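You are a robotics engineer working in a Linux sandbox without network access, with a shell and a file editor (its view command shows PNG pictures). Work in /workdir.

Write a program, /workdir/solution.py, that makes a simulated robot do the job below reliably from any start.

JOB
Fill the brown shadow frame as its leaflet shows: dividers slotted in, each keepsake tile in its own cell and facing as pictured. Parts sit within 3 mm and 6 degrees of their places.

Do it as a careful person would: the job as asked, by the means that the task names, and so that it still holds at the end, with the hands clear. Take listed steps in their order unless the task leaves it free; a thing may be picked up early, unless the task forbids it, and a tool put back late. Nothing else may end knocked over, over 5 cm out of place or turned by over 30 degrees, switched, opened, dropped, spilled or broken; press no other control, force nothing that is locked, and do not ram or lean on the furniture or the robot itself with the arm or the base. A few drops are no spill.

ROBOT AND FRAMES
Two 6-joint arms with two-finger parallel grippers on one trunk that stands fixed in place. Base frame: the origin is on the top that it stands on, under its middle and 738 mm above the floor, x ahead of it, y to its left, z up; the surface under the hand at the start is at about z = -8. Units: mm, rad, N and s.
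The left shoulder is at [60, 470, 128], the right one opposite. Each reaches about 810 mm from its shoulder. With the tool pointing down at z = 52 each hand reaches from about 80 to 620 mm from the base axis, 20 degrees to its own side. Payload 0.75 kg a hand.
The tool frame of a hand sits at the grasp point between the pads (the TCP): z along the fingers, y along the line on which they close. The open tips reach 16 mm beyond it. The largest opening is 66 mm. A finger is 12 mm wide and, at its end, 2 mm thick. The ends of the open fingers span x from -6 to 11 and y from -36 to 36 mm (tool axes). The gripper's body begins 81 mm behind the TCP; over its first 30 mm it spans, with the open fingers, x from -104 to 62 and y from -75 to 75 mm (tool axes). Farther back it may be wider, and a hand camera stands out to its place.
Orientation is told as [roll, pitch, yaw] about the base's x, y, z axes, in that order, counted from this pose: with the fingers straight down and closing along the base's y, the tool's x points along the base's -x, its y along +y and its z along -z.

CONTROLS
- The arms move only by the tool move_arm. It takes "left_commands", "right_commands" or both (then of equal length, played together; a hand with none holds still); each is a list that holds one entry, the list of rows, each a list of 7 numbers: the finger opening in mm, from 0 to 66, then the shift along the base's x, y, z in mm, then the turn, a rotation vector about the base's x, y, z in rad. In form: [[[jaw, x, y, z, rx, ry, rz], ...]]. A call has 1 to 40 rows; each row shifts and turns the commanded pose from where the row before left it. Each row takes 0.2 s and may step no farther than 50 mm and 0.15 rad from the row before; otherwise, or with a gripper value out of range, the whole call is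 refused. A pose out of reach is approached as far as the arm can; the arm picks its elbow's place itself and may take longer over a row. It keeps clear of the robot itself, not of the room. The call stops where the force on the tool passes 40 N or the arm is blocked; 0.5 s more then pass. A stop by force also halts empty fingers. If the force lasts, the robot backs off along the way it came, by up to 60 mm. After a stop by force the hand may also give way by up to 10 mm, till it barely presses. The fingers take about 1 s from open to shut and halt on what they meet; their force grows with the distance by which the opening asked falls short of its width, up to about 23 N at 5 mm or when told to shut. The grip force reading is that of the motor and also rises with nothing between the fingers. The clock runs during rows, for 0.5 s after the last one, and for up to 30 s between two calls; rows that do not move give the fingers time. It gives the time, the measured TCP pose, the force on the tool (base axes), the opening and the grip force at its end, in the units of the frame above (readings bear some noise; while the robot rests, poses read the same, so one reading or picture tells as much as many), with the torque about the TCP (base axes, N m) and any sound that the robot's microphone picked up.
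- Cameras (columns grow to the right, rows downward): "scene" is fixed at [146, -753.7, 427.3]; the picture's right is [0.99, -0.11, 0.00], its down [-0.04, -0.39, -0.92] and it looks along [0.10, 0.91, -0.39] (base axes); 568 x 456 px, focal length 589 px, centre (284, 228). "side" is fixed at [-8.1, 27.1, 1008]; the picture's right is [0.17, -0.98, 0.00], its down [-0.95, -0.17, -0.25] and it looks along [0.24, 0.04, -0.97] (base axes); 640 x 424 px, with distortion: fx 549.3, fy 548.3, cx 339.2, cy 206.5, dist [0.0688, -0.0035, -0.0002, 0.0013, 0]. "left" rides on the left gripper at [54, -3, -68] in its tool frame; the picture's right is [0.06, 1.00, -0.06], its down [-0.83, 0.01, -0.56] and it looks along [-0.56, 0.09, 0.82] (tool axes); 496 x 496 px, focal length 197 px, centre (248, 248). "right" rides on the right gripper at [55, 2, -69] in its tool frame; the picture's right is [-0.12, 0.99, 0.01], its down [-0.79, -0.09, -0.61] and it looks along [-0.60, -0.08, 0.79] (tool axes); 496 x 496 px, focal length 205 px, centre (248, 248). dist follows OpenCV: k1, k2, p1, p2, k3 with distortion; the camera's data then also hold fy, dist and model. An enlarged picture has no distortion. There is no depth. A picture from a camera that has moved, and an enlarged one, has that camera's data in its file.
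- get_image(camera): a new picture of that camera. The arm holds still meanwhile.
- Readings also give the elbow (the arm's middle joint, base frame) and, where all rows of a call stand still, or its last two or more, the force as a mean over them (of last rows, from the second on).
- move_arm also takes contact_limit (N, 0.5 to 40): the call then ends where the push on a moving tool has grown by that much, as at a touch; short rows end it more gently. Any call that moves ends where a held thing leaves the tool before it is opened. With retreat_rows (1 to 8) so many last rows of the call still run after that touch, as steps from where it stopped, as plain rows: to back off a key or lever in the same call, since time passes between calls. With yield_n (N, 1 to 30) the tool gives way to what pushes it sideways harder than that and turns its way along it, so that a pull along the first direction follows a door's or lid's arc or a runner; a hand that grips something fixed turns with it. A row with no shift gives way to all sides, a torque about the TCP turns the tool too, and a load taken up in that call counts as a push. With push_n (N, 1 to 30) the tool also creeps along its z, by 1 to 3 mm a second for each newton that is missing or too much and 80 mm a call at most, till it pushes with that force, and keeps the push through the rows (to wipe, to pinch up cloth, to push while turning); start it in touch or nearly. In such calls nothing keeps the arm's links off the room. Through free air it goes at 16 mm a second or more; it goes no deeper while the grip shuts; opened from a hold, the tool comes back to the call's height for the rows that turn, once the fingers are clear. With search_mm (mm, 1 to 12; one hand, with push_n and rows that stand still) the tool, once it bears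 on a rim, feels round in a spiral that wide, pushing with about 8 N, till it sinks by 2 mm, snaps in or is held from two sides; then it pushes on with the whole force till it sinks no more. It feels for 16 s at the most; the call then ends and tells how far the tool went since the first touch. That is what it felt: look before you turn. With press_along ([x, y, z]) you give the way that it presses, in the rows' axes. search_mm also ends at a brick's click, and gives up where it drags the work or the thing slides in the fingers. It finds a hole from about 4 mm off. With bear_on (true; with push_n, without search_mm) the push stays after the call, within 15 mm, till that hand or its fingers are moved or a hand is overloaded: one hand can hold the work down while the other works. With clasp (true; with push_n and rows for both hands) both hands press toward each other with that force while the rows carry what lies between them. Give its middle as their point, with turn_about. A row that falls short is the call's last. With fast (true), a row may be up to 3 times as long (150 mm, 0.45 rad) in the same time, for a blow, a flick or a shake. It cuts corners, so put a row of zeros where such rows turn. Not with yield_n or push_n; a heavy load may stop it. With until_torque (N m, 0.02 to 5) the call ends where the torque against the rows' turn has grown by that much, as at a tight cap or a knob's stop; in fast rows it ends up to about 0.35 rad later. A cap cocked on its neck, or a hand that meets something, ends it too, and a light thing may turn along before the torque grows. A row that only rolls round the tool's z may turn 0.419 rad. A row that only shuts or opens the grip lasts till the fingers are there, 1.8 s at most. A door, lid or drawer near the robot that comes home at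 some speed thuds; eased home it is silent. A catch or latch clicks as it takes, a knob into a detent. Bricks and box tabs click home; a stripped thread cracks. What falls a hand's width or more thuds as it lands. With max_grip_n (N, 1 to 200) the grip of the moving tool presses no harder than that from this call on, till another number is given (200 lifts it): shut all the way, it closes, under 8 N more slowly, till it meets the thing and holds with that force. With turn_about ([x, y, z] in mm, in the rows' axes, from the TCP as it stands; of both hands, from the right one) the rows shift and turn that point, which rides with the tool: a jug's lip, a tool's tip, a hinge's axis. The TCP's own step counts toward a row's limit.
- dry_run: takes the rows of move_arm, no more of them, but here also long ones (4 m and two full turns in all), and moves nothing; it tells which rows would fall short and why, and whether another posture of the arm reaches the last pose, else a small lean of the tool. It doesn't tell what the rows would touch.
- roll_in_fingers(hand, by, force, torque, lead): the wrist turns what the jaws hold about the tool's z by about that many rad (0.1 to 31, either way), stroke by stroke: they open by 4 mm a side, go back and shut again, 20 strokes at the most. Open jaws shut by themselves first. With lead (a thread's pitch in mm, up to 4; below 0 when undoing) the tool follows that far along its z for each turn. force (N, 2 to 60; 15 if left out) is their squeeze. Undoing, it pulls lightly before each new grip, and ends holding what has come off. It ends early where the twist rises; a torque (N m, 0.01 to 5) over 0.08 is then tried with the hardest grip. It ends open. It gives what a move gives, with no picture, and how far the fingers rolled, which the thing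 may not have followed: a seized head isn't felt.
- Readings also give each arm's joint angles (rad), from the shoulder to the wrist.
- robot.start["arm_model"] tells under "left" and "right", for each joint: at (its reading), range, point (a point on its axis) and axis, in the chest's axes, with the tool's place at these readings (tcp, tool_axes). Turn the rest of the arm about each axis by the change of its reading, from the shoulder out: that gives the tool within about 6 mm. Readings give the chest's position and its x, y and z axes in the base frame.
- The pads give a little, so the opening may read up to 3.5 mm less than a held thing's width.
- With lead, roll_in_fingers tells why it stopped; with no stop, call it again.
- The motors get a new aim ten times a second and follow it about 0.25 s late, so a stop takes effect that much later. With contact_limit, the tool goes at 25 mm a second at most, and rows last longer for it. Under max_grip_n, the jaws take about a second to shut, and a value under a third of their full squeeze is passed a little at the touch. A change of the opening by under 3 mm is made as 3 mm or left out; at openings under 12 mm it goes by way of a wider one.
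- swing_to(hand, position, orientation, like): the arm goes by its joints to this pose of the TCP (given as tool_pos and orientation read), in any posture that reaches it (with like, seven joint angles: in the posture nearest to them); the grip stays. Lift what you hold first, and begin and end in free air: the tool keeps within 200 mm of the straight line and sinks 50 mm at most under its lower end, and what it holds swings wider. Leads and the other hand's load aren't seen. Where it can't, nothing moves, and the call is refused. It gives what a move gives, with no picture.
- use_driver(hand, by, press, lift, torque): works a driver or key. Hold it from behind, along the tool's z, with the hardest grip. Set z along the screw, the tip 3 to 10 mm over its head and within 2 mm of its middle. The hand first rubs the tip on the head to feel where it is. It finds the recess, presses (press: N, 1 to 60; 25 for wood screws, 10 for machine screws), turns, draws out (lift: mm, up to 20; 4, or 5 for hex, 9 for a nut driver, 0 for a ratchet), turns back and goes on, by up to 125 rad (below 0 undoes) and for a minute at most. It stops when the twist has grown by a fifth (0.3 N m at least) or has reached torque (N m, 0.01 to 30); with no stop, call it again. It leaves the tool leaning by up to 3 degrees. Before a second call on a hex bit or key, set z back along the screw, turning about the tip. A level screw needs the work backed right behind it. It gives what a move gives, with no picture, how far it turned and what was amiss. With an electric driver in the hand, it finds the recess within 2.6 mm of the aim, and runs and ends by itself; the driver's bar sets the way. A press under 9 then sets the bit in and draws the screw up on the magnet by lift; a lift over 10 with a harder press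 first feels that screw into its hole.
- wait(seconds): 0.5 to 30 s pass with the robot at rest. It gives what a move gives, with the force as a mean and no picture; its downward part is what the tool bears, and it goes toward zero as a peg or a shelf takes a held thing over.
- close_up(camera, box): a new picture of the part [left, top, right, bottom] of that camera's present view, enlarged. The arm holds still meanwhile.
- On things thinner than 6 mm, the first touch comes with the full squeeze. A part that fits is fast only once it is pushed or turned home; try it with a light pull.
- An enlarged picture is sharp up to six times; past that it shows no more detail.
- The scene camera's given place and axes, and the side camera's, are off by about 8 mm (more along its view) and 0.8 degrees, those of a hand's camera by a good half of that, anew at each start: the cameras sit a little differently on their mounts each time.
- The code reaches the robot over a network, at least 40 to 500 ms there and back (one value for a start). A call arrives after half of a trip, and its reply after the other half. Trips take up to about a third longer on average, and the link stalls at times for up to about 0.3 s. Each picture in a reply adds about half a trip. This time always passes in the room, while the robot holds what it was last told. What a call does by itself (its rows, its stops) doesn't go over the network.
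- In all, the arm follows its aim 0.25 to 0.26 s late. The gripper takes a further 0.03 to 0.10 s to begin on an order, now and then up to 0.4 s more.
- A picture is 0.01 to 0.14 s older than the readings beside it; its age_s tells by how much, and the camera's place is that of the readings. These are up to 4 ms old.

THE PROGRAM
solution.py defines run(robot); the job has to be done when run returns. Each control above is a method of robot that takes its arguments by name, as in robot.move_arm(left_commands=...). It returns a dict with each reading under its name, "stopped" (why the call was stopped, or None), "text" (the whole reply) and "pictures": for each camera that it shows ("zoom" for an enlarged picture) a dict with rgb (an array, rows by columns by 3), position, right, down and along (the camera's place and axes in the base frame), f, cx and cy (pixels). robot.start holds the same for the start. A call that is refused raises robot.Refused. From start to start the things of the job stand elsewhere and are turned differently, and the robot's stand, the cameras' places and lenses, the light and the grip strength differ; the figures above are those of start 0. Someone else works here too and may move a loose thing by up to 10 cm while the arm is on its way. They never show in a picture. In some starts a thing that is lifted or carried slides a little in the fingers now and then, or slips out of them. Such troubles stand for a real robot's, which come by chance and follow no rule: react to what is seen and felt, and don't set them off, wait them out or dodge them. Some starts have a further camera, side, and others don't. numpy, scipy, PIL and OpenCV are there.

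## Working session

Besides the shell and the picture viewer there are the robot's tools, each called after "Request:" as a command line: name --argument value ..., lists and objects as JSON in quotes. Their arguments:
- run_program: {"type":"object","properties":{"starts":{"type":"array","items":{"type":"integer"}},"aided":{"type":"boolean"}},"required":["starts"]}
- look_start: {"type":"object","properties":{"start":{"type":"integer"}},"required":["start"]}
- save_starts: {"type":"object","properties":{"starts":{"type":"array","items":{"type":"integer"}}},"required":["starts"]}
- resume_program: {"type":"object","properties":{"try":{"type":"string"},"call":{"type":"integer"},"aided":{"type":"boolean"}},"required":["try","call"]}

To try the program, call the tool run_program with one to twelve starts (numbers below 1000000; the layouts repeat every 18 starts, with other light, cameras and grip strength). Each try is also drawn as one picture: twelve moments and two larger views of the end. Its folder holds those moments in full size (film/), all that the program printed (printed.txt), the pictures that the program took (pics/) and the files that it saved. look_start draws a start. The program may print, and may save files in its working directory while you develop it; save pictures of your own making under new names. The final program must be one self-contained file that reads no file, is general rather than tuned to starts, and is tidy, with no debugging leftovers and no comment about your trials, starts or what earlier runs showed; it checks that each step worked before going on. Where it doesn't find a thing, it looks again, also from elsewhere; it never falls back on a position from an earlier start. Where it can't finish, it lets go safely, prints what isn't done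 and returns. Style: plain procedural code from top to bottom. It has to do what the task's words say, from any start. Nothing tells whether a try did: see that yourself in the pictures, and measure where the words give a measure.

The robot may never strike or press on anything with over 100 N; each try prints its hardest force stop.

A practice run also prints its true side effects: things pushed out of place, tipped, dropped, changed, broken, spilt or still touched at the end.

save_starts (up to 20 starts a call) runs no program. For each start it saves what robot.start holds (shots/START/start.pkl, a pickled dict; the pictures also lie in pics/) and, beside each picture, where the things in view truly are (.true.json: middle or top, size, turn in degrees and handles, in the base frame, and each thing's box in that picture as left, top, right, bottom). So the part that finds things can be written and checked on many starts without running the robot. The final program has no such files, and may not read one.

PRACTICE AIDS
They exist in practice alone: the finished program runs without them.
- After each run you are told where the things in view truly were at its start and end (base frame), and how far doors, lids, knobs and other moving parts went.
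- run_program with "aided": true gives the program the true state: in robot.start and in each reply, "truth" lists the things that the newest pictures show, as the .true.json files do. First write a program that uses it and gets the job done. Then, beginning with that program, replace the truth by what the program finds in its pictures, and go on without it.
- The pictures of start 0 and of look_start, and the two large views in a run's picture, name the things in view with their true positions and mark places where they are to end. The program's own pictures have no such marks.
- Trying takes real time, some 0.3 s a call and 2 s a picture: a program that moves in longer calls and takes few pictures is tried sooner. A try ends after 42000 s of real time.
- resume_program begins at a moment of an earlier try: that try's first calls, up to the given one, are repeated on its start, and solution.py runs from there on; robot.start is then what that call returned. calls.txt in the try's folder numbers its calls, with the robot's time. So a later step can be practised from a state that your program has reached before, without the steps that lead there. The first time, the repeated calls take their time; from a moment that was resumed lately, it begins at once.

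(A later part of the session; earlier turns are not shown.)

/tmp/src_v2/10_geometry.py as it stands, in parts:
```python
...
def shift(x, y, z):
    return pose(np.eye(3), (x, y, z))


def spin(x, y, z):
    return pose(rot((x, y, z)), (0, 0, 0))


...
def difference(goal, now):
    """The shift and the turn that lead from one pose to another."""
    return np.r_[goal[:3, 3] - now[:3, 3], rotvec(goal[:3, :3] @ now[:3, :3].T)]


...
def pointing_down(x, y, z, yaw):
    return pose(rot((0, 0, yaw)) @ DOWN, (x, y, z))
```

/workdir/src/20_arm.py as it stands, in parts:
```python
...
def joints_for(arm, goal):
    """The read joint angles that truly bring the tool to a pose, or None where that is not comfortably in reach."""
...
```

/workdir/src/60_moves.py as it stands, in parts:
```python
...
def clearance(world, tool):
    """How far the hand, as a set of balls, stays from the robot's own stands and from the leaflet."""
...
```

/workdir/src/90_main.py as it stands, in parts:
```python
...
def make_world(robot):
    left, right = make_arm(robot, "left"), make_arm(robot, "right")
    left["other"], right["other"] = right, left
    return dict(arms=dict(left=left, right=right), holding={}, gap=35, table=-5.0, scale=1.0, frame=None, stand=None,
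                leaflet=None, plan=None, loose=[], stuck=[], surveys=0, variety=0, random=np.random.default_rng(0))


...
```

```bash
cd /workdir && cat dev/head.py dev/load.py dev/sub.py dev/callno.py dev/t_w4.py dev/c4.py dev/d1.py build.py; ls runs | tail -15
```

```text
import pickle, time
STAT=[]
np.set_printoptions(suppress=True,linewidth=200,precision=2)
def log(*a): print(*a,file=open('log.txt','a'))
def draw(v,things,k=1.5,text=None):
    im=np.clip(v['image'],0,255).astype(np.uint8);im[v['clear']==0,0]+=25
    im=cv2.resize(im,None,fx=k,fy=k,interpolation=cv2.INTER_CUBIC)
    for i,th in enumerate(things):
        P,n,d=visible_edges(v,th,[o for o in things if o is not th])
        for u in (pixels(v,P)+.5)*k-.5: cv2.circle(im,(int(u[0]*16),int(u[1]*16)),16,[(0,255,0),(255,0,255),(0,255,255)][min(i,2)],-1,cv2.LINE_AA,4)
    if text: cv2.putText(im,text,(4,im.shape[0]-8),0,.6,(255,255,0),2)
    return im
NV=[0]
def keep_view(view,picture):
    import os
    os.makedirs('views',exist_ok=True);NV[0]+=1;view['n']=NV[0]
    pickle.dump(dict(view,image=cv2.imencode('.jpg',picture['rgb'],[cv2.IMWRITE_JPEG_QUALITY,97,cv2.IMWRITE_JPEG_SAMPLING_FACTOR,cv2.IMWRITE_JPEG_SAMPLING_FACTOR_444])[1],clear=cv2.imencode('.png',view['clear'])[1]),open(f'views/{NV[0]:03d}.pkl','wb'))
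def load_view(run,n):
    v=pickle.load(open(f'{run}/views/{n:03d}.pkl','rb'))
    v['image']=cv2.GaussianBlur(cv2.imdecode(v['image'],1).astype(np.float32),(0,0),.8);v['clear']=cv2.imdecode(v['clear'],0);return v
STEPS=[]
def d6(a,b=np.eye(4)):
    d=inv(b)@a;return np.r_[d[:3,3],np.degrees(rotvec(d[:3,:3]))]
def save(name,v,things,k=1.5): cv2.imwrite(name+'.jpg',draw(v,things,k,name)[:,:,::-1])
def summary():
    L=open('log.txt').read().split('\n');o=[]
    for l in L:
        if l.startswith('== pick'): o.append(' '+l.split()[2][:2]+l.split()[3][0].upper())
        elif l.startswith('  peck'): o.append('.')
        elif l.startswith('  sink') and l.split()[1]!='0': o.append('~')
        elif l.startswith('set down'): o.append('v')
        elif l.startswith('relocate'): o.append('r')
        elif l.startswith('seated?'): o.append('?')
        elif l[:3] in('STO','DRY','HEA'): o.append('['+l[:40]+']')
    print(''.join(o)[:600],'pics',NV[0],'cpu',round(time.process_time()))
def dump(world,extra=None):
    import os,copy
    os.makedirs('worlds',exist_ok=True)
    arms=list(world['arms'].values());keep=[(a['robot'],a['lens']) for a in arms]
    for a in arms: a['robot']=None;a['lens']=dict(a['lens'],rgb=np.zeros(np.shape(a['lens']['rgb'])[:2]+(0,)))
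    pickle.dump((world,extra),open(f'worlds/{NV[0]:03d}.pkl','wb'))
    for a,k in zip(arms,keep): a['robot'],a['lens']=k
def resume(robot,path):
    world,extra=pickle.load(open(path,'rb'))
    for a in world['arms'].values(): a['robot']=robot
    return world,extra
def truth(robot,cam='scene',key='divider'):
    r=robot.get_image(camera=cam)
    return [(t['name'][:9],t['centre'],t['yaw'],t['tilt']) for t in r.get('truth',[]) if key in t['name']]
import glob,sys
sys.path[:0]=['/workdir','/workdir/dev']
from mont import mont
for f in sorted(glob.glob('/workdir/src/*.py')):
    exec(compile(open(f).read(),f,'exec'))
    if '10_' in f: exec(open('/workdir/dev/head.py').read())
def log(*a): print(*a)
def shapefit(groups,maker,par,sps=(8,5,3,2,1.2,.8),doubt=(5,5,5,.1,.1,.1)):
    names=list(par)
    E=lambda sh:np.vstack([p['edges'] for p in sh])[:,:3]
    for sp in sps:
        H=np.eye(len(names))*sp*sp*2;b=np.zeros(len(names));rs=[]
        sh=maker(**par);P0=E(sh);dP=[(E(maker(**{**par,k:par[k]+1e-6}))-P0)/1e-6 for k in names]
        for vs,th,others in groups:
            th['shape']=sh;th.update(fit(vs,th,others,doubt,sp));A=[];B=[];Y=[]
            for v in vs:
                t=edge_terms(v,th,others,sp)
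                if not t: continue
                P,g,off,q=t;idx=v['kept']
                w=q*np.exp(-.5*(off/sp)**2);ws=w.sum(1);y=(w*off).sum(1)/(ws+1e-9);wt=np.sqrt(ws/(ws+.15));R=th['pose'][:3,:3]
                A.append(np.c_[g@R,np.cross(P-th['pose'][:3,3],g)@R]*wt[:,None]);Y.append(y*wt)
                B.append(np.stack([((x[idx]@R.T*th['scale'])*g).sum(1) for x in dP],1)*wt[:,None])
            if not A: continue
            A=np.vstack(A+[np.diag(1/np.array(doubt))]);B=np.vstack(B+[np.zeros((6,len(names)))]);Y=np.concatenate(Y+[np.zeros(6)])
            B-=A@np.linalg.lstsq(A,B,rcond=None)[0]
            H+=B.T@B;b+=B.T@Y;rs.append(th['score'])
        x=np.linalg.solve(H,b)
        for k,d in zip(names,x): par[k]+=d
    print(np.round(rs,2),{k:round(float(v),2) for k,v in par.items()})
    return par
KN={'long divider':'long','short divider':'short','thread spool tile':'spool','heart tile':'heart','toy truck tile':'truck','star tile':'star','photo block tile':'photo','divider stand':'stand','shadow frame':'frame','frame leaflet':'leaflet'}
RUNS=sorted(glob.glob('/workdir/runs/019_*')+glob.glob('/workdir/runs/020_*'))
def data(run):
    arms,fr,V,T=pickle.load(open(run+'/log.pkl','rb'))
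    def lv(n,cal=True):
        v=load_view(run,n);a=arms[v['arm']]
        if cal: v['pose']=forward(a,v['q']+a['offset'])[0]@a['mount']
        return v
    TT={}
    for t in T: TT.setdefault(KN.get(t['name']),[]).append(t)
    return arms,fr,{KN.get(k,k):[lv(n) for n in v] for k,v in V.items()},TT,lv
def load_world(run,n):
    f=[f for f in sorted(glob.glob(run+'/worlds/*.pkl')) if int(f[-7:-4])<=n][-1]
    return pickle.load(open(f,'rb'))
class Fake:
    def __init__(s,n): s.start=pickle.load(open(f'/workdir/shots/{n}/start.pkl','rb'))
def sub(f,a,b):
    f='/workdir/src/'+[x for x in __import__('os').listdir('/workdir/src') if x.startswith(str(f))][0] if isinstance(f,int) else f
    s=open(f).read();assert s.count(a)==1,(f,a,s.count(a));open(f,'w').write(s.replace(a,b,1))
def between(f,a,b,new):
    f='/workdir/src/'+[x for x in __import__('os').listdir('/workdir/src') if x.startswith(str(f))][0]
    s=open(f).read();i=s.index(a);j=s.index(b,i) if b else len(s);open(f,'w').write(s[:i]+new+s[j:])
import sys,glob
run=sys.argv[1];L=[l.split() for l in open(run+'/calls.txt')];c=[l[0] for l in L if l[-1]=='close_up']
print({f[-7:-4]:int(c[int(f[-7:-4])-1]) for f in sorted(glob.glob(run+'/worlds/*'))})
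def T(robot): return [t[1:] for t in truth(robot) if t[0][0] in 'ld']
def straddle(anchor, pusher, flip):
    y = flip * unit(pusher - anchor)
    x = unit(np.cross(y, (0, 0, -1)))
    return pose(np.c_[x, y, np.cross(x, y)], (anchor + pusher) / 2) @ shift(-PAD_X, 0, -TIP_Z)
def run(robot):
    world,(kind,seats,parts)=resume(robot,'/workdir/runs/023_start2/worlds/030.pkl')
    world['stuck']=[];world['slid']=np.zeros(3)
    part=[p for p in parts if is_wedged(world,p)][0];arm=world['arms']['left']
    park(world,arm['other'])
    half=HALF_LENGTH['long']*part['scale']
    ends=[part['pose']@t@shift(half,0,0) for t in (np.eye(4),HALF_TURN)]
    end=min(ends,key=lambda e:e[1,3])
    print('end',apply(inv(placement(world['stand'])),end[:3,3]))
    best=[]
    for side,flip in grid((-16,16),(-1,1)):
        anchor=apply(end,(-55,side,0));pushers=apply(end,np.linspace((5,0,8),(-27,0,12),9))
        tools=[straddle(anchor,p,flip) for p in pushers]
        rooms=[hand_room(others_of(world,None),t@shift(0,-flip*norm(p-anchor)/2,0),0)[0] for t,p in zip(tools,pushers)]
        cost=[pose_cost(world,arm,part,t,0) for t in tools[::8]]
        best.append((sum(cost)-min(min(rooms),5),anchor,pushers,tools))
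    _,anchor,pushers,tools=min(best,key=lambda b:b[0])
    arm['jaw']=norm(pushers[0]-anchor)
    travel(world,arm,shift(0,0,45)@tools[0]);settle(arm,shift(0,0,27)@tools[0],TIPS,(1.5,1.5),5)
    lower(arm,tools[0]);K=np.array([220,220,220,40,40,40.])
    def press(t,F):
        q=inverse(arm,t,arm['q']+arm['offset'])-arm['offset'];J=forward(arm,q)[1]
        F=np.array([0,0,-F]);w=np.r_[F,np.cross(anchor-t[:3,3],F)]
        ok=send(arm,[q+arm['sag']+J.T@w/1000/K]*3)
        r=robot.wait(seconds=.5);J=forward(arm,arm['q'])[1]
        tau=-J.T@np.r_[r['left_mean force'],np.array(r['left_torque'])*1000]/1000
        print(ok,round(arm['jaw'],1),arm['opening'],arm['force'],d6(tool_pose(arm),t),[x[0] for x in T(robot)[1:]]);print('   ',tau,(arm['aim']-arm['q'])*100)
    for F in (15,32): press(tools[0],F)
    for t,p in zip(tools[1:],pushers[1:]):
        arm['jaw']=norm(p-anchor);press(t,32)
    press(t,0)
    arm['jaw']+=4;glide(arm,shift(0,0,40)@tool_pose(arm),10);print(T(robot))
exec(open('/workdir/dev/load.py').read())
def plan_stroke(w,p): return min(plan_strokes(w,p),key=lambda s:s["cost"],default=None)
import sys
for run in sys.argv[1:]:
    w,(kind,seats,parts)=pickle.load(open(sorted(glob.glob(run+'/worlds/*'))[0],'rb'));w['stuck']=[]
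    o=[]
    for p in w['loose']:
        if is_jammed(w,p):
            t=time.time();s=plan_stroke(w,p);o.append(f"REAL {s and (round(s['cost'],1),s['anchor'])} {time.time()-t:.0f}s")
    for slot,e,side in grid((-60,-20),(-1,1),(-1,1)):
        st=w['stand']['pose'] if w['stand']['pose'][0,1]>0 else w['stand']['pose']@HALF_TURN
        p=make_thing('long',st@shift(0,(slot+5.5*side)*w['scale'],8*w['scale'])@spin(0,0,-e*side*.1),w['scale'])
        w2=dict(w,loose=[t for t in w['loose'] if t['kind']!='long']+[p]);s=plan_stroke(w2,p)
        o.append(f"{s['arm']['name'][0]}{s['cost']:.0f}/{len(s['steps'])}" if s else '--')
    print(run[5:],w['stand']['pose'][:2,3].round(),*o)
import json,glob,numpy as np
for s in range(14,36):
    T={}
    for f in glob.glob(f'shots/{s}/pics/*.true.json'):
        for t in json.load(open(f))['things']: T[(t['name'],tuple(t['centre']))]=t
    T=list(T.values())
    if not [t for t in T if "stand" in t["name"]]: continue
    st=[t for t in T if "stand" in t["name"]][0];fr=[t for t in T if 'shadow' in t['name']][0]
    a=np.radians(st['yaw']);R=np.array([[np.cos(a),np.sin(a)],[-np.sin(a),np.cos(a)]]);k=fr['size'][0]/184
    o=[]
    for t in T:
        if t['name'].endswith('divider'):
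            p=R@(np.array(t['centre'][:2])-st['centre'][:2])/k;d=(t['yaw']-st['yaw']+90)%180-90
            y=p[1]+np.tan(np.radians(d))*(np.array([-55,55])-p[0])
            o.append(f"{t['name'][0]} x{p[0]:4.0f} {d:4.0f}° ({y[0]:4.0f},{y[1]:4.0f}){' flat' if t['tilt']>30 else ''}")
    print(s,st['centre'][:2],st['yaw'],'fr',fr['centre'][:2],' | '.join(sorted(o)))
import glob,sys,re
mode=sys.argv[1];out=[]
for f in sorted(glob.glob('/workdir/src/*.py')):
    s=open(f).read()
    if mode=='final': s=''.join(l for l in s.splitlines(True) if not l.rstrip().endswith('# DEV'))
    out.append(s.strip('\n')+'\n')
    if '10_' in f and mode!='final': out.append(open('/workdir/dev/head.py').read())
if mode not in('final','dev'): out.append(open(mode).read())
s='\n\n'.join(out);compile(s,'solution.py','exec');open('/workdir/solution.py','w').write(s)
029_start2
030_start2
031_start2
032_start7
033_start10
033_start11
033_start12
033_start13
033_start14
033_start15
033_start16
033_start17
033_start2
033_start5
033_start8
```

```bash
cd /workdir && python3 dev/d1.py; for s in 2 12; do echo ---- $s; grep -n -E "stroke|divider|relocate|== pick|stand stays|STOP|shut" runs/033_start$s/log.txt | head -90 | cut -c1-170; done
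```

```text
15 [208.0, 323.0] -52.0 fr [214.0, 82.0] l x   4    0° ( -61, -61) | l x   5    0° ( -20, -20) | s x   4   -2° (   8,   4) | s x  -1   16° (  44,  76)
16 [38.0, 260.0] -107.0 fr [254.0, 66.0] l x   8    1° (  -6,  -4) | l x   8    1° ( -47, -45) | s x   1    0° (  20,  20) | s x   1  -17° (  78,  44)
17 [234.0, 237.0] -100.0 fr [225.0, 49.0] l x -21    1° ( -78, -76) | l x -29    1° ( -39, -37) | s x   0    0° (  59,  59) | s x  -0    0° (  19,  19)
18 [295.0, 320.0] -107.0 fr [232.0, -112.0] l x   4   -7° (   8,  -5) | l x  -7   -3° ( -42, -47) | s x   0    0° (  20,  20) | s x   0    0° (  61,  61)
19 [231.0, 278.0] -57.0 fr [194.0, 36.0] l x   0    0° ( -20, -20) | l x  -0    0° ( -60, -60) | s x   0    0° (  21,  21) | s x   1   13° (  47,  73)
20 [218.0, 281.0] -83.0 fr [329.0, 18.0] l x   9   -6° (  -9, -21) | l x -15   -2° ( -71, -75) | s x   0    0° (  59,  59) | s x   0   18° (   2,  37)
21 [298.0, 355.0] -75.0 fr [309.0, 76.0] l x   2   18° ( -77, -41) | l x -19   -1° (  -3,  -5) | s x  -0    0° (  20,  20) | s x  -0    0° (  60,  60)
22 [213.0, 278.0] -118.0 fr [246.0, 50.0] l x  -0    2° (-100, -96) flat | l x  -4    4° ( -48, -40) | s x   0    0° (  60,  60) | s x  -0    0° (  20,  20)
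23 [332.0, 328.0] -92.0 fr [170.0, 111.0] l x   1    0° ( -19, -19) | l x -12    6° ( -71, -60) | s x   0    0° (  20,  20) | s x   1    0° (  60,  60)
24 [95.0, 279.0] -73.0 fr [188.0, 58.0] l x  -2    7° (-106, -92) flat | l x -19    3° ( -37, -31) | s x   0    0° (  60,  60) | s x   1  -14° (  34,   7)
25 [48.0, 248.0] -95.0 fr [245.0, 93.0] l x  -0    0° ( -19, -19) | l x -11    0° ( -46, -46) | s x   0    0° (  20,  20) | s x  -0    0° (  60,  60)
26 [338.0, 226.0] -73.0 fr [191.0, -27.0] l x  -1   -6° ( -19, -31) | l x  -7   -6° ( -60, -71) | s x   1    0° (  60,  60) | s x  -4    2° (  -5,  -1)
27 [226.0, 274.0] -76.0 fr [217.0, 81.0] l x   1   -1° ( -37, -39) | l x  -0    0° ( -60, -60) | s x  -1    0° (  20,  20) | s x  -1    0° (  60,  60)
28 [73.0, 267.0] -67.0 fr [174.0, 26.0] l x  -4    1° ( -75, -73) | l x -17   -3° ( -41, -46) | s x   0    0° (  60,  60) | s x   1    0° (  21,  21)
29 [311.0, 312.0] -117.0 fr [281.0, 55.0] l x   9    0° ( -31, -31) | l x  10    0° ( -71, -71) | s x   0  -14° (  73,  46) | s x   1  -16° (  35,   4)
30 [164.0, 233.0] -80.0 fr [334.0, 45.0] l x  -8    0° ( -20, -20) | l x -12   -6° ( -49, -60) | s x   0    0° (  59,  59) | s x  -1  -14° (  33,   6)
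31 [220.0, 274.0] -55.0 fr [328.0, 3.0] l x   4    1° (  -4,  -2) | l x   6    1° ( -39, -38) | s x   0    0° (  60,  60) | s x  -1   -3° (  38,  32)
34 [38.0, 260.0] -107.0 fr [254.0, 66.0] l x   8    1° (  -6,  -4) | l x   8    1° ( -47, -45) | s x   1    0° (  20,  20) | s x   1  -17° (  78,  44)
35 [234.0, 237.0] -100.0 fr [225.0, 49.0] l x -21    1° ( -78, -76) | l x -29    1° ( -39, -37) | s x   0    0° (  59,  59) | s x  -0    0° (  19,  19)
---- 2
22:relocate stand 28 0.734494149684906 0.8491379310344828 [ 4.07  0.97 -0.58 -0.07  0.13 -7.66]
23:  divider long False 47 0.66 519 [141.11 287.95  12.52]
24:  divider long False 43 0.72 511 [201.79 271.39  13.41]
25:  divider short False 41 0.7 429 [234.39 283.96  13.16]
26:  divider short False 41 0.78 386 [276.12 289.69  13.08]
27:== pick long left 1.9 [  7.7    0.    23.85 -22.44   0.   178.6 ]
29:shut 2.2 3.0 [ 0.5  -0.28  0.57  0.01  0.    0.  ]
30:  stand stays? 0.92 0.94
51:== pick stroke left 13.1 [-32.83  17.     0.  ] 7
53:  stroke 10 [0.3 0.4 5.9] 63 63.2 [ 1.13 -0.88 -1.47  0.32  0.05 -0.06]
54:  stroke 20 [-0.3 -0.3 16.6] 63 63.0 [ 0.93 -1.11 -1.17  0.35  0.3   0.21]
55:  stroke 25 [ 0.1  0.2 20.5] 63 62.8 [ 0.93 -1.11 -1.16  0.34  0.32  0.1 ]
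56:  stroke 28 [-0.1 -0.4 26.3] 63 62.5 [ 0.94 -1.36 -1.    0.45  0.44  0.11]
57:  stroke 29 [-0.4 -1.4 25.5] 63 62.5 [ 0.94 -1.36 -1.    0.44  0.46 -0.  ]
58:  stroke 30 [-0.1 -0.2 26.3] 63 62.5 [ 1.03 -1.33 -1.01  0.44  0.46 -0.  ]
59:  stroke 30 [ 1.3 -0.3 31.7] 59 60.2 [ 0.71 -0.36 -0.79  0.82  0.52  0.94]
60:  stroke 28 [ 2.9 -3.9 21.6] 55 57.8 [ 0.53  0.76 -1.13  0.59  0.41  1.17]
61:  stroke 30 [ 3.6 -7.5 21.8] 51 49.8 [ 0.16  0.47 -0.98  0.42  0.43  1.31]
62:  stroke 33 [ 4.  -6.5 24. ] 47 48.5 [ 0.09 -0.06 -1.19  0.78  0.36  1.53]
63:  stroke 34 [ 4.8 -7.8 25.6] 43 45.0 [ 0.24 -1.05 -1.62  1.14  0.22  1.68]
64:  stroke 35 [ 4.5 -5.9 27.5] 39 40.8 [ 0.51 -2.63 -2.16  1.51  0.16  1.34]
65:  stroke 35 [ 1.7 -2.9 25.9] 43 41.5 [ 0.44 -5.77 -2.35  1.09  0.39  0.07]
66:  stroke 35 [-0.1 -1.2 28.9] 47 45.0 [ 0.1  -7.2  -2.34  0.77  0.35 -0.3 ]
67:relocate stand 43 0.7028166055679321 0.9425051334702259 [10.51  3.49 -0.07  0.01  0.    1.78]
68:  divider long False 45 0.76 731 [197.12 295.87  14.06]
69:  divider short False 41 0.8 386 [271.24 300.91  12.78]
70:  divider short False 41 0.83 410 [231.09 294.19  12.67]
71:== pick stroke left 11.1 [-32.83 -14.     0.  ] 5
73:  stroke 10 [0.6 0.9 0.4] 62 62.5 [ 0.34  2.01 -0.   -0.23 -0.25  0.02]
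74:  stroke 20 [ 1.6 -0.6 12.6] 62 62.2 [ 0.62  2.63  1.15 -0.28 -0.27 -0.09]
75:  stroke 27 [ 0.5  0.2 18.1] 62 62.0 [ 0.73  2.72  1.24 -0.29 -0.25  0.03]
76:  stroke 32 [ 1.  -1.2 21.1] 62 62.0 [ 0.85  2.81  1.24 -0.29 -0.24  0.08]
77:  stroke 35 [-1.8  0.9 26.3] 62 62.0 [ 0.82  2.72  1.35 -0.24 -0.27  0.21]
78:  stroke 35 [-0.3 -0.5 25.3] 62 61.8 [ 0.85  2.92  1.32 -0.36 -0.28  0.2 ]
79:  stroke 36 [ 0.8 -1.8 32. ] 58 60.5 [ 0.59  1.2   1.23 -0.37 -0.19 -0.34]
80:  stroke 33 [ 1.9 -6.9 21.4] 53 53.8 [ 0.7  -2.16  1.61 -0.4  -0.45  0.02]
81:  stroke 36 [-0.1 -6.4 27.1] 49 51.0 [ 1.08 -2.1   1.81 -0.39 -0.16  0.26]
82:  stroke 36 [-0.2 -7.9 26.8] 44 46.8 [ 0.98 -3.29  2.07 -0.22  0.05  0.55]
83:  stroke 36 [-0.3 -6.8 28.3] 49 47.2 [ 1.82  0.12  1.52  0.01 -0.27  0.72]
84:  stroke 36 [-0.6 -5.4 23.5] 53 51.5 [ 1.94  0.94  1.55 -0.08 -0.25  0.81]
85:relocate stand 47 0.6010111570358276 0.8813559322033898 [ 6.21 -1.41  0.41  0.14 -0.03 -0.87]
86:  divider long False 46 0.78 783 [196.3  311.35  15.09]
87:  divider short False 41 0.81 481 [271.74 306.4   13.22]
88:  divider short True 33 0.96 420 [235.18 301.77   9.37]
89:== pick stroke left 6.3 [-32.83 -14.    -0.  ] 7
91:  stroke 10 [ 0.3 -1.   0.5] 62 62.2 [ 0.44  2.27  0.96 -0.32 -0.17  0.06]
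92:  stroke 20 [ 1.9 -1.6  8.4] 62 61.8 [ 0.42  2.56  1.52 -0.32 -0.17  0.06]
93:  stroke 29 [-0.5 -1.2 18.2] 62 61.8 [ 0.52  2.67  1.71 -0.28 -0.13  0.28]
94:  stroke 34 [-0.2 -0.7 24.7] 62 61.5 [ 0.48  2.72  1.91 -0.45 -0.27  0.19]
95:  stroke 35 [-0.5 -0.8 30.4] 62 61.5 [ 0.41  2.83  1.88 -0.44 -0.28  0.13]
96:  stroke 33 [ 0.8  0.2 29.8] 62 61.2 [ 0.41  2.83  1.88 -0.44 -0.28  0.13]
97:  stroke 32 [ 0.  -2.  24.8] 58 60.2 [ 0.28  1.55  1.79 -0.45 -0.4  -0.23]
98:  stroke 33 [-1.3 -4.  27. ] 54 56.8 [ 0.09 -1.04  2.11 -0.37 -0.16 -0.02]
99:  stroke 33 [-0.2 -7.3 23.2] 50 52.8 [-0.31 -2.77  2.19 -0.11 -0.14  0.15]
100:  stroke 35 [-0.9 -6.8 26.6] 47 48.8 [ 0.03 -2.75  2.67 -0.19 -0.33  0.57]
101:  stroke 35 [-2.  -6.3 26.9] 43 43.0 [-0.24 -1.52  2.43 -0.41 -0.25  0.76]
102:  stroke 35 [-2.5 -4.6 26.1] 39 37.5 [ 0.1  -0.35  2.46 -0.54 -0.51  1.28]
103:  stroke 35 [ 0.8 -6.1 28.2] 43 40.0 [-0.29  0.31  2.14  0.28 -0.25  0.54]
104:  stroke 35 [ 0.1 -6.  29.2] 47 44.5 [ 0.15  0.75  2.    0.35 -0.46  0.69]
105:relocate stand 51 0.6020938158035278 0.8550420168067226 [ 8.19 -1.77  0.12 -0.06 -0.01 -1.38]
106:  divider long False 44 0.95 504 [198.67 337.16  15.7 ]
107:  divider short False 38 0.83 432 [272.28 312.76  13.67]
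108:  divider short True 25 0.82 223 [237.29 309.15   4.89]
109:== pick long left 0.2 [ -3.7    0.    25.26   0.     0.   180.  ]
111:shut 2.2 3.0 [ 0.14 -0.36 -0.46  0.   -0.    0.  ]
112:  stand stays? 0.91 0.88
128:== pick short left 0.2 [ -3.7    0.    25.26   0.     0.   180.  ]
130:shut 2.2 3.0 [-0.07 -1.02 -0.37  0.   -0.    0.  ]
131:  stand stays? 0.85 0.88
152:== pick short left 11.4 [  32.18    8.27   11.13   28.4  -111.23 -111.23]
154:relocate stand 75 0.6321364045143127 0.9361233480176211 [ 0.57  3.03 -0.77 -0.03 -0.01 -0.34]
155:  divider short True 34 0.76 441 [232.67 307.67   7.82]
156:== pick short left 2.5 [  35.56   10.59   11.13   15.04 -119.66 -119.66]
160:STOP stopped in row 4 (left hand): the held thing left the tool; the commanded pose is now the measured one []
161:shut 0.0 22.3 [-1.83 -0.24 -7.37 -0.   -0.01  0.01]
162:relocate stand 79 0.6319757699966431 0.9282511210762332 [-0.91  0.61  0.24  0.01 -0.01  0.17]
163:  divider short True 39 0.8 247 [232.7  306.5    3.11]
164:== pick short left 7.5 [  32.18    8.27   11.13   28.4  -111.23 -111.23]
168:shut 8.0 22.3 [  0.89   0.26 -12.16  -0.    -0.01  -0.01]
169:relocate stand 83 0.6118987202644348 0.9237668161434978 [0.22 0.14 0.2  0.04 0.19 0.02]
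170:  divider short True 43 0.81 241 [232.39 306.73   3.14]
171:== pick short left 7.4 [  32.18    8.27   11.13   28.4  -111.23 -111.23]
175:shut 8.0 22.3 [ -0.39   0.36 -12.48  -0.02  -0.01  -0.  ]
176:relocate stand 87 0.601786196231842 0.9370786516853933 [-0.15  0.28 -0.03  0.03 -0.15  0.06]
177:  divider short True 40 0.82 240 [231.96 306.57   3.02]
178:== pick short left 9.0 [  32.18    8.27   11.13   28.4  -111.23 -111.23]
182:shut 7.8 22.3 [ -0.26   0.51 -14.35  -0.01  -0.03  -0.  ]
183:relocate stand 91 0.6684010624885559 0.9301801801801802 [ 0.82 -0.53 -0.41 -0.08 -0.06  0.01]
184:  divider short True 40 0.74 435 [231.55 307.04   6.96]
185:== pick short left 3.1 [  32.18    8.27   11.13   28.4  -111.23 -111.23]
---- 12
22:relocate stand 28 0.7741701602935791 0.9439461883408071 [ 0.63  8.98 -0.13 -0.05  0.04 -5.03]
23:  divider long False 49 0.74 762 [142.26 239.05  11.43]
24:  divider long False 44 0.8 518 [109.53 237.08  11.74]
25:  divider short False 40 0.76 395 [219.63 244.97  11.55]
26:  divider short False 40 0.71 398 [181.37 238.2   11.49]
27:== pick long left 0.1 [ -3.7    0.    24.27   0.     0.   180.  ]
29:shut 1.7 2.9 [-0.09 -0.12 -0.87 -0.   -0.    0.01]
30:  stand stays? 0.92 0.96
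46:== pick stroke left 6.6 [-28.91 -14.    -0.  ] 7
48:  stroke 10 [ 0.  -0.5  9.1] 62 61.3 [-0.05  0.75 -1.    0.13 -0.28 -0.21]
49:  stroke 18 [-1.1  1.7 18.6] 62 61.5 [ 0.01  0.65 -0.88  0.1  -0.3   0.02]
50:  stroke 23 [-1.   1.5 23.1] 62 61.5 [-0.03  0.57 -0.77  0.1  -0.41  0.09]
51:  stroke 25 [-0.9  0.6 24.4] 62 61.1 [ 0.01  0.77 -0.79  0.1  -0.4   0.09]
52:  stroke 26 [ 0.   0.1 23.6] 62 61.1 [-0.01  0.67 -0.78  0.1  -0.41  0.09]
53:  stroke 28 [-1.1  0.3 25.3] 62 61.3 [-0.01  0.67 -0.78  0.1  -0.41  0.09]
54:  stroke 28 [ 1.   0.8 31.1] 58 58.8 [-0.63 -0.52 -0.64 -0.18 -0.33 -0.55]
55:  stroke 26 [ 0.8 -1.5 26.3] 53 56.3 [-0.44 -1.72 -0.54 -0.1  -0.58 -0.77]
56:  stroke 27 [ 0.2 -5.8 21.2] 49 51.2 [-0.19 -3.21 -0.33  0.03 -0.52 -0.43]
57:  stroke 30 [-0.4 -5.5 21.8] 45 46.8 [ 0.09 -3.32 -0.1   0.05 -0.51 -0.02]
58:  stroke 32 [-0.1 -6.6 26.1] 40 42.4 [ 0.12 -3.56  0.1  -0.04 -0.44  0.2 ]
59:  stroke 33 [-1.1 -7.5 23.9] 36 36.1 [ 0.19 -2.64  0.06 -0.14 -0.31  0.73]
60:  stroke 34 [-0.6 -4.8 25.6] 40 38.0 [ 0.47  1.61 -0.86  0.13 -0.59  0.43]
61:  stroke 35 [-1.2 -3.3 28.3] 45 43.5 [ 0.29  2.03 -1.1   0.28 -0.83  0.25]
62:relocate stand 41 0.7450075745582581 0.9331896551724138 [10.19 -5.92  0.17  0.02  0.04 -3.2 ]
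63:  divider long False 50 0.73 744 [113.17 265.41  11.16]
64:  divider short False 40 0.8 593 [185.44 247.46  11.28]
65:  divider short False 29 0.62 341 [226.08 252.29  10.75]
66:== pick stroke left 7.3 [-28.91 -17.     0.  ] 4
68:  stroke 10 [ 0.  -1.5  3.2] 63 63.0 [ 0.04  2.56 -1.04 -0.1  -0.36 -0.18]
69:  stroke 20 [-0.3 -1.  12.2] 63 62.8 [ 0.17  2.65 -0.85 -0.1  -0.31 -0.19]
70:  stroke 27 [ 1.  -1.  19.1] 63 62.6 [ 0.27  2.64 -0.75 -0.1  -0.31 -0.19]
71:  stroke 31 [ 1.1 -1.8 21.3] 63 62.6 [ 0.3   2.74 -0.77 -0.1  -0.31 -0.19]
72:  stroke 34 [ 0.9 -0.8 25.6] 63 62.4 [ 0.49  2.73 -0.46 -0.1  -0.31 -0.19]
73:  stroke 35 [ 0.5 -1.7 25.8] 63 62.4 [ 0.59  2.7  -0.46 -0.11 -0.2  -0.26]
74:  stroke 35 [ 0.7 -1.1 33.4] 59 57.5 [ 0.31  2.67 -0.16 -0.59 -0.03 -0.34]
75:  stroke 32 [ 0.7 -2.2 27.6] 55 53.8 [ 0.72  2.67 -0.48 -0.6   0.02 -0.01]
76:  stroke 32 [-0.3 -2.6 25.4] 51 49.8 [ 0.9   2.6  -0.54 -0.77  0.1  -0.12]
77:  stroke 33 [-0.1 -2.  25.1] 55 53.3 [ 1.12  4.03 -0.94 -0.07 -0.21  0.22]
78:  stroke 34 [ 0.9  0.3 29.3] 59 57.3 [ 1.25  5.04 -0.65 -0.29 -0.31  0.3 ]
79:relocate stand 45 0.72572261095047 0.908695652173913 [ 1.72 -0.15 -0.06 -0.05  0.01  0.12]
80:  divider short False 40 0.78 606 [185.24 249.38  12.06]
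81:  divider short False 40 0.62 347 [226.03 254.24  11.38]
82:  divider long True 35 0.84 772 [117.31 281.19   6.75]
83:== pick long left 0.3 [ 74.01 -12.    10.63  90.     0.     0.  ]
87:shut 0.0 21.3 [ -0.03   1.78 -19.91  -0.    -0.01   0.01]
88:relocate stand 49 0.7282972931861877 0.9154334038054969 [-0.14 -0.06  0.16  0.05 -0.06 -0.05]
89:  divider short False 40 0.71 405 [185.   249.36  11.65]
90:  divider long True 36 0.84 565 [117.12 280.95   6.71]
91:== pick long left 0.3 [ 74.01 -12.    10.63  90.     0.     0.  ]
95:shut 0.0 21.3 [ -1.91   1.01 -14.25  -0.    -0.01   0.01]
96:relocate stand 53 0.7248039841651917 0.9051546391752577 [-0.09 -0.24 -0.03  0.01  0.15  0.04]
97:  divider short False 40 0.81 599 [184.74 249.33  12.64]
98:  divider long True 34 0.87 797 [117.25 280.86   7.54]
99:== pick long left 0.7 [ 74.01 -12.    10.63  90.     0.     0.  ]
103:shut 0.0 21.3 [ -1.62   3.41 -17.48  -0.01  -0.01   0.  ]
104:relocate stand 57 0.726378321647644 0.9020833333333333 [ 0.2   0.05 -0.05  0.04 -0.08 -0.02]
105:  divider short False 40 0.71 407 [184.91 249.17  12.25]
106:  divider long True 39 0.87 768 [117.27 281.     6.94]
107:== pick long left 0.7 [ 79.84 -12.    10.63  90.     0.     0.  ]
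109:STOP None ["left hand out of reach, approached as far as the arm can: row 2 (row 2: the arm would meet the robot's body; short by 8.0 mm and 0.0 rad)"]
112:shut 0.0 21.3 [ -6.66  14.96 -58.36   0.    -0.02   0.01]
113:relocate stand 61 0.7486780285835266 0.9311111111111111 [-0.27  0.12 -0.03 -0.05 -0.    0.05]
114:  divider short False 40 0.71 414 [184.99 249.34  12.05]
115:  divider long True 37 0.9 789 [117.27 281.     6.92]
116:== pick long left 1.1 [ 79.84 -12.    10.63  90.     0.     0.  ]
118:STOP None ["left hand out of reach, approached as far as the arm can: row 2 (row 2: the arm would meet the robot's body; short by 10.0 mm and 0.0 rad)"]
121:shut 0.0 21.3 [ -7.19  23.99 -61.42   0.01  -0.02   0.02]
122:relocate stand 65 0.7491766810417175 0.9325842696629213 [ 0.37 -0.01  0.29  0.05 -0.08 -0.09]
123:  divider long True 41 0.88 786 [117.31 280.84   6.96]
124:  divider short False 40 0.71 408 [185.   249.01  12.22]
125:== pick long left 1.4 [  70.68  -12.42   10.63  -15.04  119.66 -119.66]
127:relocate stand 68 0.7366213798522949 0.9064587973273942 [-0.28  0.15 -0.38 -0.04  0.01 -0.01]
128:  divider short False 40 0.76 498 [185.02 249.31  12.22]
129:  divider short False 36 0.77 372 [225.82 254.5   11.77]
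130:  divider long True 33 0.85 551 [117.19 280.87   7.3 ]
131:== pick long left 1.0 [  72.44  -12.     10.63    0.   -127.28  127.28]
135:shut 0.0 21.3 [ -0.55  -0.82 -14.05   0.    -0.     0.01]
136:relocate stand 72 0.730752170085907 0.9116997792494481 [ 0.08 -0.11 -0.19 -0.01 -0.   -0.01]
137:  divider long True 44 0.86 553 [117.21 280.78   6.57]
138:  divider short False 40 0.76 497 [185.16 249.26  11.33]
139:== pick long left 0.7 [ 79.84 -12.    10.63  90.     0.     0.  ]
143:shut 0.0 21.3 [ -1.08   0.73 -35.95  -0.01   0.     0.  ]
144:relocate stand 76 0.7356988787651062 0.8867924528301887 [ 0.14 -0.08  0.37  0.04  0.03  0.03]
145:  divider short False 40 0.77 496 [185.19 249.63  11.47]
146:  divider long True 36 0.89 784 [117.45 281.19   6.48]
147:  divider short False 23 0.6 359 [223.74 274.54  11.13]
148:== pick long left 1.5 [ 77.85 -10.59  10.63  89.49  11.24  11.24]
150:relocate stand 79 0.7371225357055664 0.9064587973273942 [-0.25  0.13 -0.16 -0.04  0.02  0.02]
151:  divider short False 40 0.76 498 [185.05 249.26  11.58]
152:  divider long True 35 0.89 773 [117.22 280.9    6.32]
```

```bash
cd /workdir && for r in 029 030 031; do echo == $r; cat runs/${r}_start2/printed.txt | cut -c1-260 | head -30; done; python3 dev/callno.py runs/033_start2;  python3 dev/callno.py runs/033_start12; python3 dev/callno.py runs/033_start8; python3 dev/callno.py runs/033_start5
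```

```text
== 029
end [-94.5   23.13   8.92]
[0.3 0.  1.2]
press [-4.5  7.2 28.7] [([144.0, 286.0, 13.0], -84.0, 0), ([204.0, 269.0, 13.0], -89.0, 0), ([218.0, 279.0, 2.0], -83.0, 0)]
True 8.3 59.3 60.8 [-3.7  5.2 29.7] [-0.9  -2.86  0.34  0.63 -0.27 -0.69] [([205.0, 267.0, 13.0], -89.0, 0), ([219.0, 277.0, 2.0], -83.0, 0)]
True 8.4 55.5 57.2 [-1.3 -0.5 19. ] [-1.91 -5.92  0.98  1.01 -0.87 -0.39] [([205.0, 268.0, 13.0], -89.0, 0), ([219.0, 277.0, 2.0], -83.0, 0)]
True 11.1 51.8 53.5 [-3.2  1.4 30.4] [-2.65 -8.36  1.54  1.25 -1.08 -0.45] [([205.0, 269.0, 13.0], -89.0, 0), ([219.0, 277.0, 2.0], -83.0, 0)]
True 11.0 48.1 50.5 [-2.7  0.4 29.8] [-3.05 -8.98  1.23  1.52 -1.05 -0.25] [([205.0, 272.0, 13.0], -89.0, 1), ([220.0, 277.0, 2.0], -83.0, 0)]
True 11.1 44.5 46.0 [-1.7 -2.8 28.1] [ -4.11 -10.84   1.78   1.88  -1.45  -0.15] [([205.0, 274.0, 14.0], -89.0, 1), ([220.0, 277.0, 2.0], -83.0, 0)]
True 11.6 40.9 42.0 [-3.1 -4.4 22.3] [ -4.7  -11.69   2.53   1.69  -1.65   0.08] [([206.0, 277.0, 14.0], -89.0, 1), ([220.0, 278.0, 2.0], -83.0, 0)]
True 13.5 37.4 39.0 [-3.  -2.2 25.5] [ -5.22 -11.49   2.56   2.21  -1.53   0.33] [([206.0, 281.0, 14.0], -89.0, 2), ([221.0, 279.0, 2.0], -83.0, 0)]
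True 14.6 34.1 35.2 [-4.1 -1.9 29.1] [ -6.34 -11.91   3.43   2.2   -1.79   0.38] [([206.0, 284.0, 14.0], -89.0, 2), ([221.0, 279.0, 2.0], -83.0, 0)]
[([147.0, 286.0, 13.0], -85.0, 0), ([206.0, 286.0, 14.0], -89.0, 1), ([221.0, 280.0, 2.0], -83.0, 0)]
== 030
end [-94.5   23.13   8.92]
True 62.6 63.0 [ 0.2  0.7 -1.2] [ 1.    1.79 -0.09 -0.12 -0.26  0.03] [[203.0, 270.0, 13.0], [218.0, 281.0, 2.0]]
    [ 0.08 -0.13 -0.06  0.1  -0.    0.05] [ 0.04  2.57 -2.4   0.07 -0.1  -0.27]
True 62.6 62.8 [-0.1  0.  15.8] [ 1.19  1.78  0.21 -0.18 -0.22 -0.03] [[203.0, 270.0, 13.0], [218.0, 281.0, 2.0]]
    [ 0.1   4.6   3.66  0.06  0.05 -0.02] [-0.03  5.29 -0.21  0.12 -0.17 -0.47]
True 62.6 62.2 [ 0.7 -0.4 37.1] [ 1.17  1.69  0.32 -0.18 -0.22 -0.03] [[203.0, 270.0, 13.0], [218.0, 281.0, 2.0]]
    [ 0.   10.62  8.54  0.04  0.09  0.01] [-0.05  8.07  1.96  0.13 -0.17 -0.49]
False 62.6 63.0 [0.3 0.4 5.1] [ 1.13  1.44 -0.15 -0.06 -0.21 -0.03] [[203.0, 270.0, 13.0], [218.0, 281.0, 2.0]]
    [-0.1   1.1   0.82 -0.03 -0.02  0.  ] [ 0.13  1.94 -1.54 -0.57 -0.58  0.23]
Traceback (most recent call last):
  File "solution.py", line 1833, in run
    arm['jaw']=norm(p-anchor);press(t,25)
                              ~~~~~^^^^^^
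  File "solution.py", line 1827, in press
    ok=send(arm,[q+arm['sag']+J.T@w/1000/K]*3)
  File "solution.py", line 243, in send
    reply = arm["robot"].move_arm(**rows, **options)
Refused: row 1 steps farther than a row can; nothing moved
== 031
end [-94.5   23.13   8.92]
True 62.6 62.5 [ 0.8 -1.9  7.5] [ 2.2   1.09  0.09  0.05  0.14 -0.01] [[203.0, 270.0, 13.0], [218.0, 281.0, 2.0]]
    [-0.25  2.34  2.22 -0.14  0.23  0.01] [ 0.    4.38 -0.61 -0.6  -0.36  0.33]
True 62.6 62.2 [-0.1 -1.4 31. ] [ 2.22  1.22  0.37  0.06  0.14 -0.01] [[203.0, 270.0, 13.0], [218.0, 281.0, 2.0]]
    [-0.13  8.53  6.97 -0.06  0.12 -0.01] [ 0.02  6.51  0.99 -0.59 -0.32  0.38]
True 58.9 60.0 [ 0.5 -3.1 27.8] [ 1.98  0.52  0.47 -0.27  0.3  -0.43] [[203.0, 271.0, 13.0], [218.0, 281.0, 2.0]]
    [-0.02  7.98  7.36 -0.26  0.64 -0.13] [-0.27  6.05  1.69 -0.28 -0.79 -1.06]
True 55.1 58.2 [ 0.7 -4.  28.9] [ 2.12 -0.49  0.36 -0.06  0.24 -0.44] [[203.0, 274.0, 13.0], [218.0, 281.0, 2.0]]
    [-0.21  8.51  7.52 -0.33  0.47 -0.1 ] [-0.43  6.14  1.7  -0.82 -0.31 -1.02]
True 51.5 54.5 [-0.9 -2.4 31.5] [ 2.18 -0.78  0.31 -0.16  0.65 -0.42] [[203.0, 278.0, 13.0], [218.0, 281.0, 2.0]]
    [-0.26  8.94  7.34 -0.46  0.18 -0.13] [-0.31  5.78  2.27 -1.3  -1.02 -0.76]
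True 47.9 50.5 [-0.3 -3.1 30.7] [ 2.4  -0.62  0.48 -0.19  0.54 -0.12] [[203.0, 282.0, 14.0], [218.0, 281.0, 2.0]]
    [-0.24  8.85  7.77 -0.57  0.52 -0.09] [-0.45  5.9   2.07 -1.32 -0.62 -0.59]
True 44.3 47.2 [ 1.4 -4.3 28.8] [ 2.64 -0.71  0.36 -0.25  0.42 -0.15] [[203.0, 286.0, 14.0], [218.0, 281.0, 2.0]]
    [-0.28  8.35  7.82 -0.76  0.7  -0.09] [-0.66  6.09  1.94 -1.31 -0.41 -1.16]
True 40.9 44.0 [ 0.7 -4.3 29.4] [ 2.64 -0.92  0.31  0.06  0.66  0.04] [[204.0, 290.0, 14.0], [218.0, 281.0, 2.0]]
    [-0.7   8.37  7.66 -1.02  0.51 -0.01] [-0.23  5.97  2.02 -2.62 -0.88  0.23]
True 37.6 40.5 [-1.2 -3.7 30.4] [ 2.51 -1.64  0.38 -0.15  0.39  0.31] [[204.0, 294.0, 14.0], [218.0, 282.0, 2.0]]
    [-0.53  8.65  7.46 -1.11  0.22 -0.04] [-0.86  6.16  1.93 -2.23 -0.72 -0.61]
True 34.4 36.8 [-1.5 -5.6 25.8] [ 3.22 -2.23  0.55  0.07  0.26  0.81] [[204.0, 297.0, 14.0], [218.0, 283.0, 2.0]]
    [-1.04  7.25  6.31 -1.36 -0.11  0.01] [-0.92  6.47  1.37 -3.43 -0.92  0.71]
True 34.4 34.5 [ 0.1 -1.2 -1. ] [ 1.14  1.17 -1.3   0.37 -0.02  0.01] [[206.0, 300.0, 14.0], [221.0, 287.0, 2.0]]
    [-0.03  0.11  0.31 -0.05  0.12  0.  ] [ 0.96  2.58 -1.92 -1.15 -0.77  1.64]
[([146.0, 291.0, 13.0], -83.0, 0), ([206.0, 301.0, 14.0], -87.0, 1), ([221.0, 287.0, 2.0], -81.0, 0)]
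{'030': 99, '041': 165, '045': 205, '049': 242, '053': 280, '062': 328, '073': 385, '077': 400, '081': 424, '085': 447, '089': 470, '093': 493, '097': 516, '101': 531, '105': 554, '109': 577, '113': 601, '117': 623}
{'030': 100, '039': 150, '043': 189, '047': 224, '051': 248, '055': 272, '059': 297, '063': 320, '067': 344, '070': 357, '074': 380, '078': 404, '081': 417}
{'031': 103, '035': 141, '039': 179, '043': 215, '047': 250, '056': 294, '060': 332, '064': 370, '073': 415, '082': 458, '086': 489, '090': 515, '102': 583, '112': 622, '122': 660, '132': 703, '142': 741, '153': 790}
{'031': 103, '040': 148, '044': 182, '048': 217, '057': 263, '066': 303, '076': 351, '079': 373, '089': 421, '099': 461, '111': 515, '131': 589, '141': 625}
```

```bash
cd /workdir && cp -r src /tmp/src_v3 && cat > dev/t_dry.py <<'E'
def run(robot):
    world=make_world(robot);arm=world['arms']['left']
    for bearing in (-100,-70,-35):
      for yaw in (-90,-45,0,45,90):
        o=[]
        for tilt in (0,):
          for r in range(100,190,10):
            g=pointing_down(60+r*np.cos(np.radians(bearing)),470+r*np.sin(np.radians(bearing)),8,np.radians(yaw+bearing))@spin(0,tilt,0)
            q=joints_for(arm,g)
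            if q is None: o.append(f'{r}:-');continue
            up=shift(0,0,200)@g
            rows=[[40]+difference(up,arm['command']).tolist(),[40,0,0,-200,0,0,0]]
            t=robot.dry_run(left_commands=[rows])['text']
            bad='would fall short' in t
            o.append(f"{r}:{'X' if bad else 'ok'}{clearance(world,g):.0f}")
            if bad: last=t
            else: break
        print(bearing,yaw,*o)
    print(last[:500])
E
python3 build.py dev/t_dry.py
```

```text
(no output)
```

Request:
run_program --starts '[12]'

```text
start 12: the program ran to its end; ended at 2 s after 39 calls; force stops 0; side effects: none; picture: runs/034_start12/film.png
truly, at the start (base frame, mm): shadow frame middle [334.0, 45.0, 6.0], turned -80.0 degrees; long divider middle [111.0, 236.0, 11.0], turned -86.0 degrees; short divider middle [183.0, 237.0, 11.0], turned -94.0 degrees; long divider middle [144.0, 237.0, 11.0], turned -80.0 degrees; short divider middle [221.0, 243.0, 11.0], turned 100.0 degrees; toy truck tile middle [408.0, -264.0, 10.0], turned 118.0 degrees; thread spool tile middle [171.0, -303.0, 13.0], turned 135.0 degrees; heart tile middle [309.0, -116.0, 9.0], turned 53.0 degrees; star tile middle [317.0, -333.0, 9.0], turned 106.0 degrees; photo block tile middle [107.0, 57.0, 9.0], turned -82.0 degrees; frame leaflet middle [535.0, 55.0, 118.0], turned -78.0 degrees; divider stand middle [164.0, 233.0, 0.0], turned -80.0 degrees; pink album page middle [352.0, -524.0, 12.0], turned -115.0 degrees
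truly, at the end (base frame, mm): shadow frame middle [334.0, 45.0, 6.0], turned -80.0 degrees; long divider middle [111.0, 236.0, 11.0], turned -86.0 degrees; short divider middle [183.0, 237.0, 11.0], turned -94.0 degrees; long divider middle [144.0, 237.0, 11.0], turned -80.0 degrees; short divider middle [221.0, 243.0, 11.0], turned 100.0 degrees; toy truck tile middle [408.0, -264.0, 10.0], turned 118.0 degrees; thread spool tile middle [171.0, -303.0, 13.0], turned 135.0 degrees; heart tile middle [309.0, -116.0, 9.0], turned 53.0 degrees; star tile middle [317.0, -333.0, 9.0], turned 106.0 degrees; photo block tile middle [107.0, 57.0, 9.0], turned -82.0 degrees; frame leaflet middle [535.0, 55.0, 118.0], turned -78.0 degrees; divider stand middle [164.0, 233.0, 0.0], turned -80.0 degrees; pink album page middle [352.0, -524.0, 12.0], turned -115.0 degrees
-100 -90 100:- 110:- 120:- 130:- 140:- 150:- 160:- 170:X33 180:X43
-100 -45 100:- 110:- 120:- 130:- 140:- 150:- 160:- 170:X50 180:ok59
-100 0 100:- 110:- 120:- 130:- 140:- 150:- 160:- 170:ok35
-100 45 100:- 110:- 120:- 130:- 140:- 150:- 160:- 170:ok50
-100 90 100:- 110:- 120:- 130:- 140:- 150:- 160:- 170:X33 180:X43
-70 -90 100:- 110:- 120:- 130:- 140:- 150:- 160:- 170:- 180:ok43
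-70 -45 100:- 110:- 120:- 130:- 140:- 150:- 160:- 170:- 180:ok59
-70 0 100:- 110:- 120:- 130:- 140:- 150:- 160:- 170:- 180:ok44
-70 45 100:- 110:- 120:- 130:- 140:- 150:- 160:- 170:- 180:ok59
-70 90 100:- 110:- 120:- 130:- 140:- 150:- 160:- 170:- 180:ok43
-35 -90 100:- 110:- 120:- 130:X-6 140:X4 150:X13 160:X23 170:X33 180:ok43
-35 -45 100:- 110:- 120:- 130:X12 140:X21 150:X31 160:X40 170:X50 180:ok59
-35 0 100:- 110:- 120:- 130:X0 140:ok9
-35 45 100:- 110:- 120:- 130:X12 140:X21 150:X31 160:X40 170:X50 180:ok59
-35 90 100:- 110:- 120:- 130:X-6 140:X4 150:X13 160:X23 170:X33 180:ok43
left hand would fall short: row 2 (row 2: the arm would meet the robot's body; short by 44.0 mm and 0.0 rad; no clear posture reaches the last pose from here; it does with the tool turned by [-0.052, 0.262, 0.0] rad about the base axes)
```

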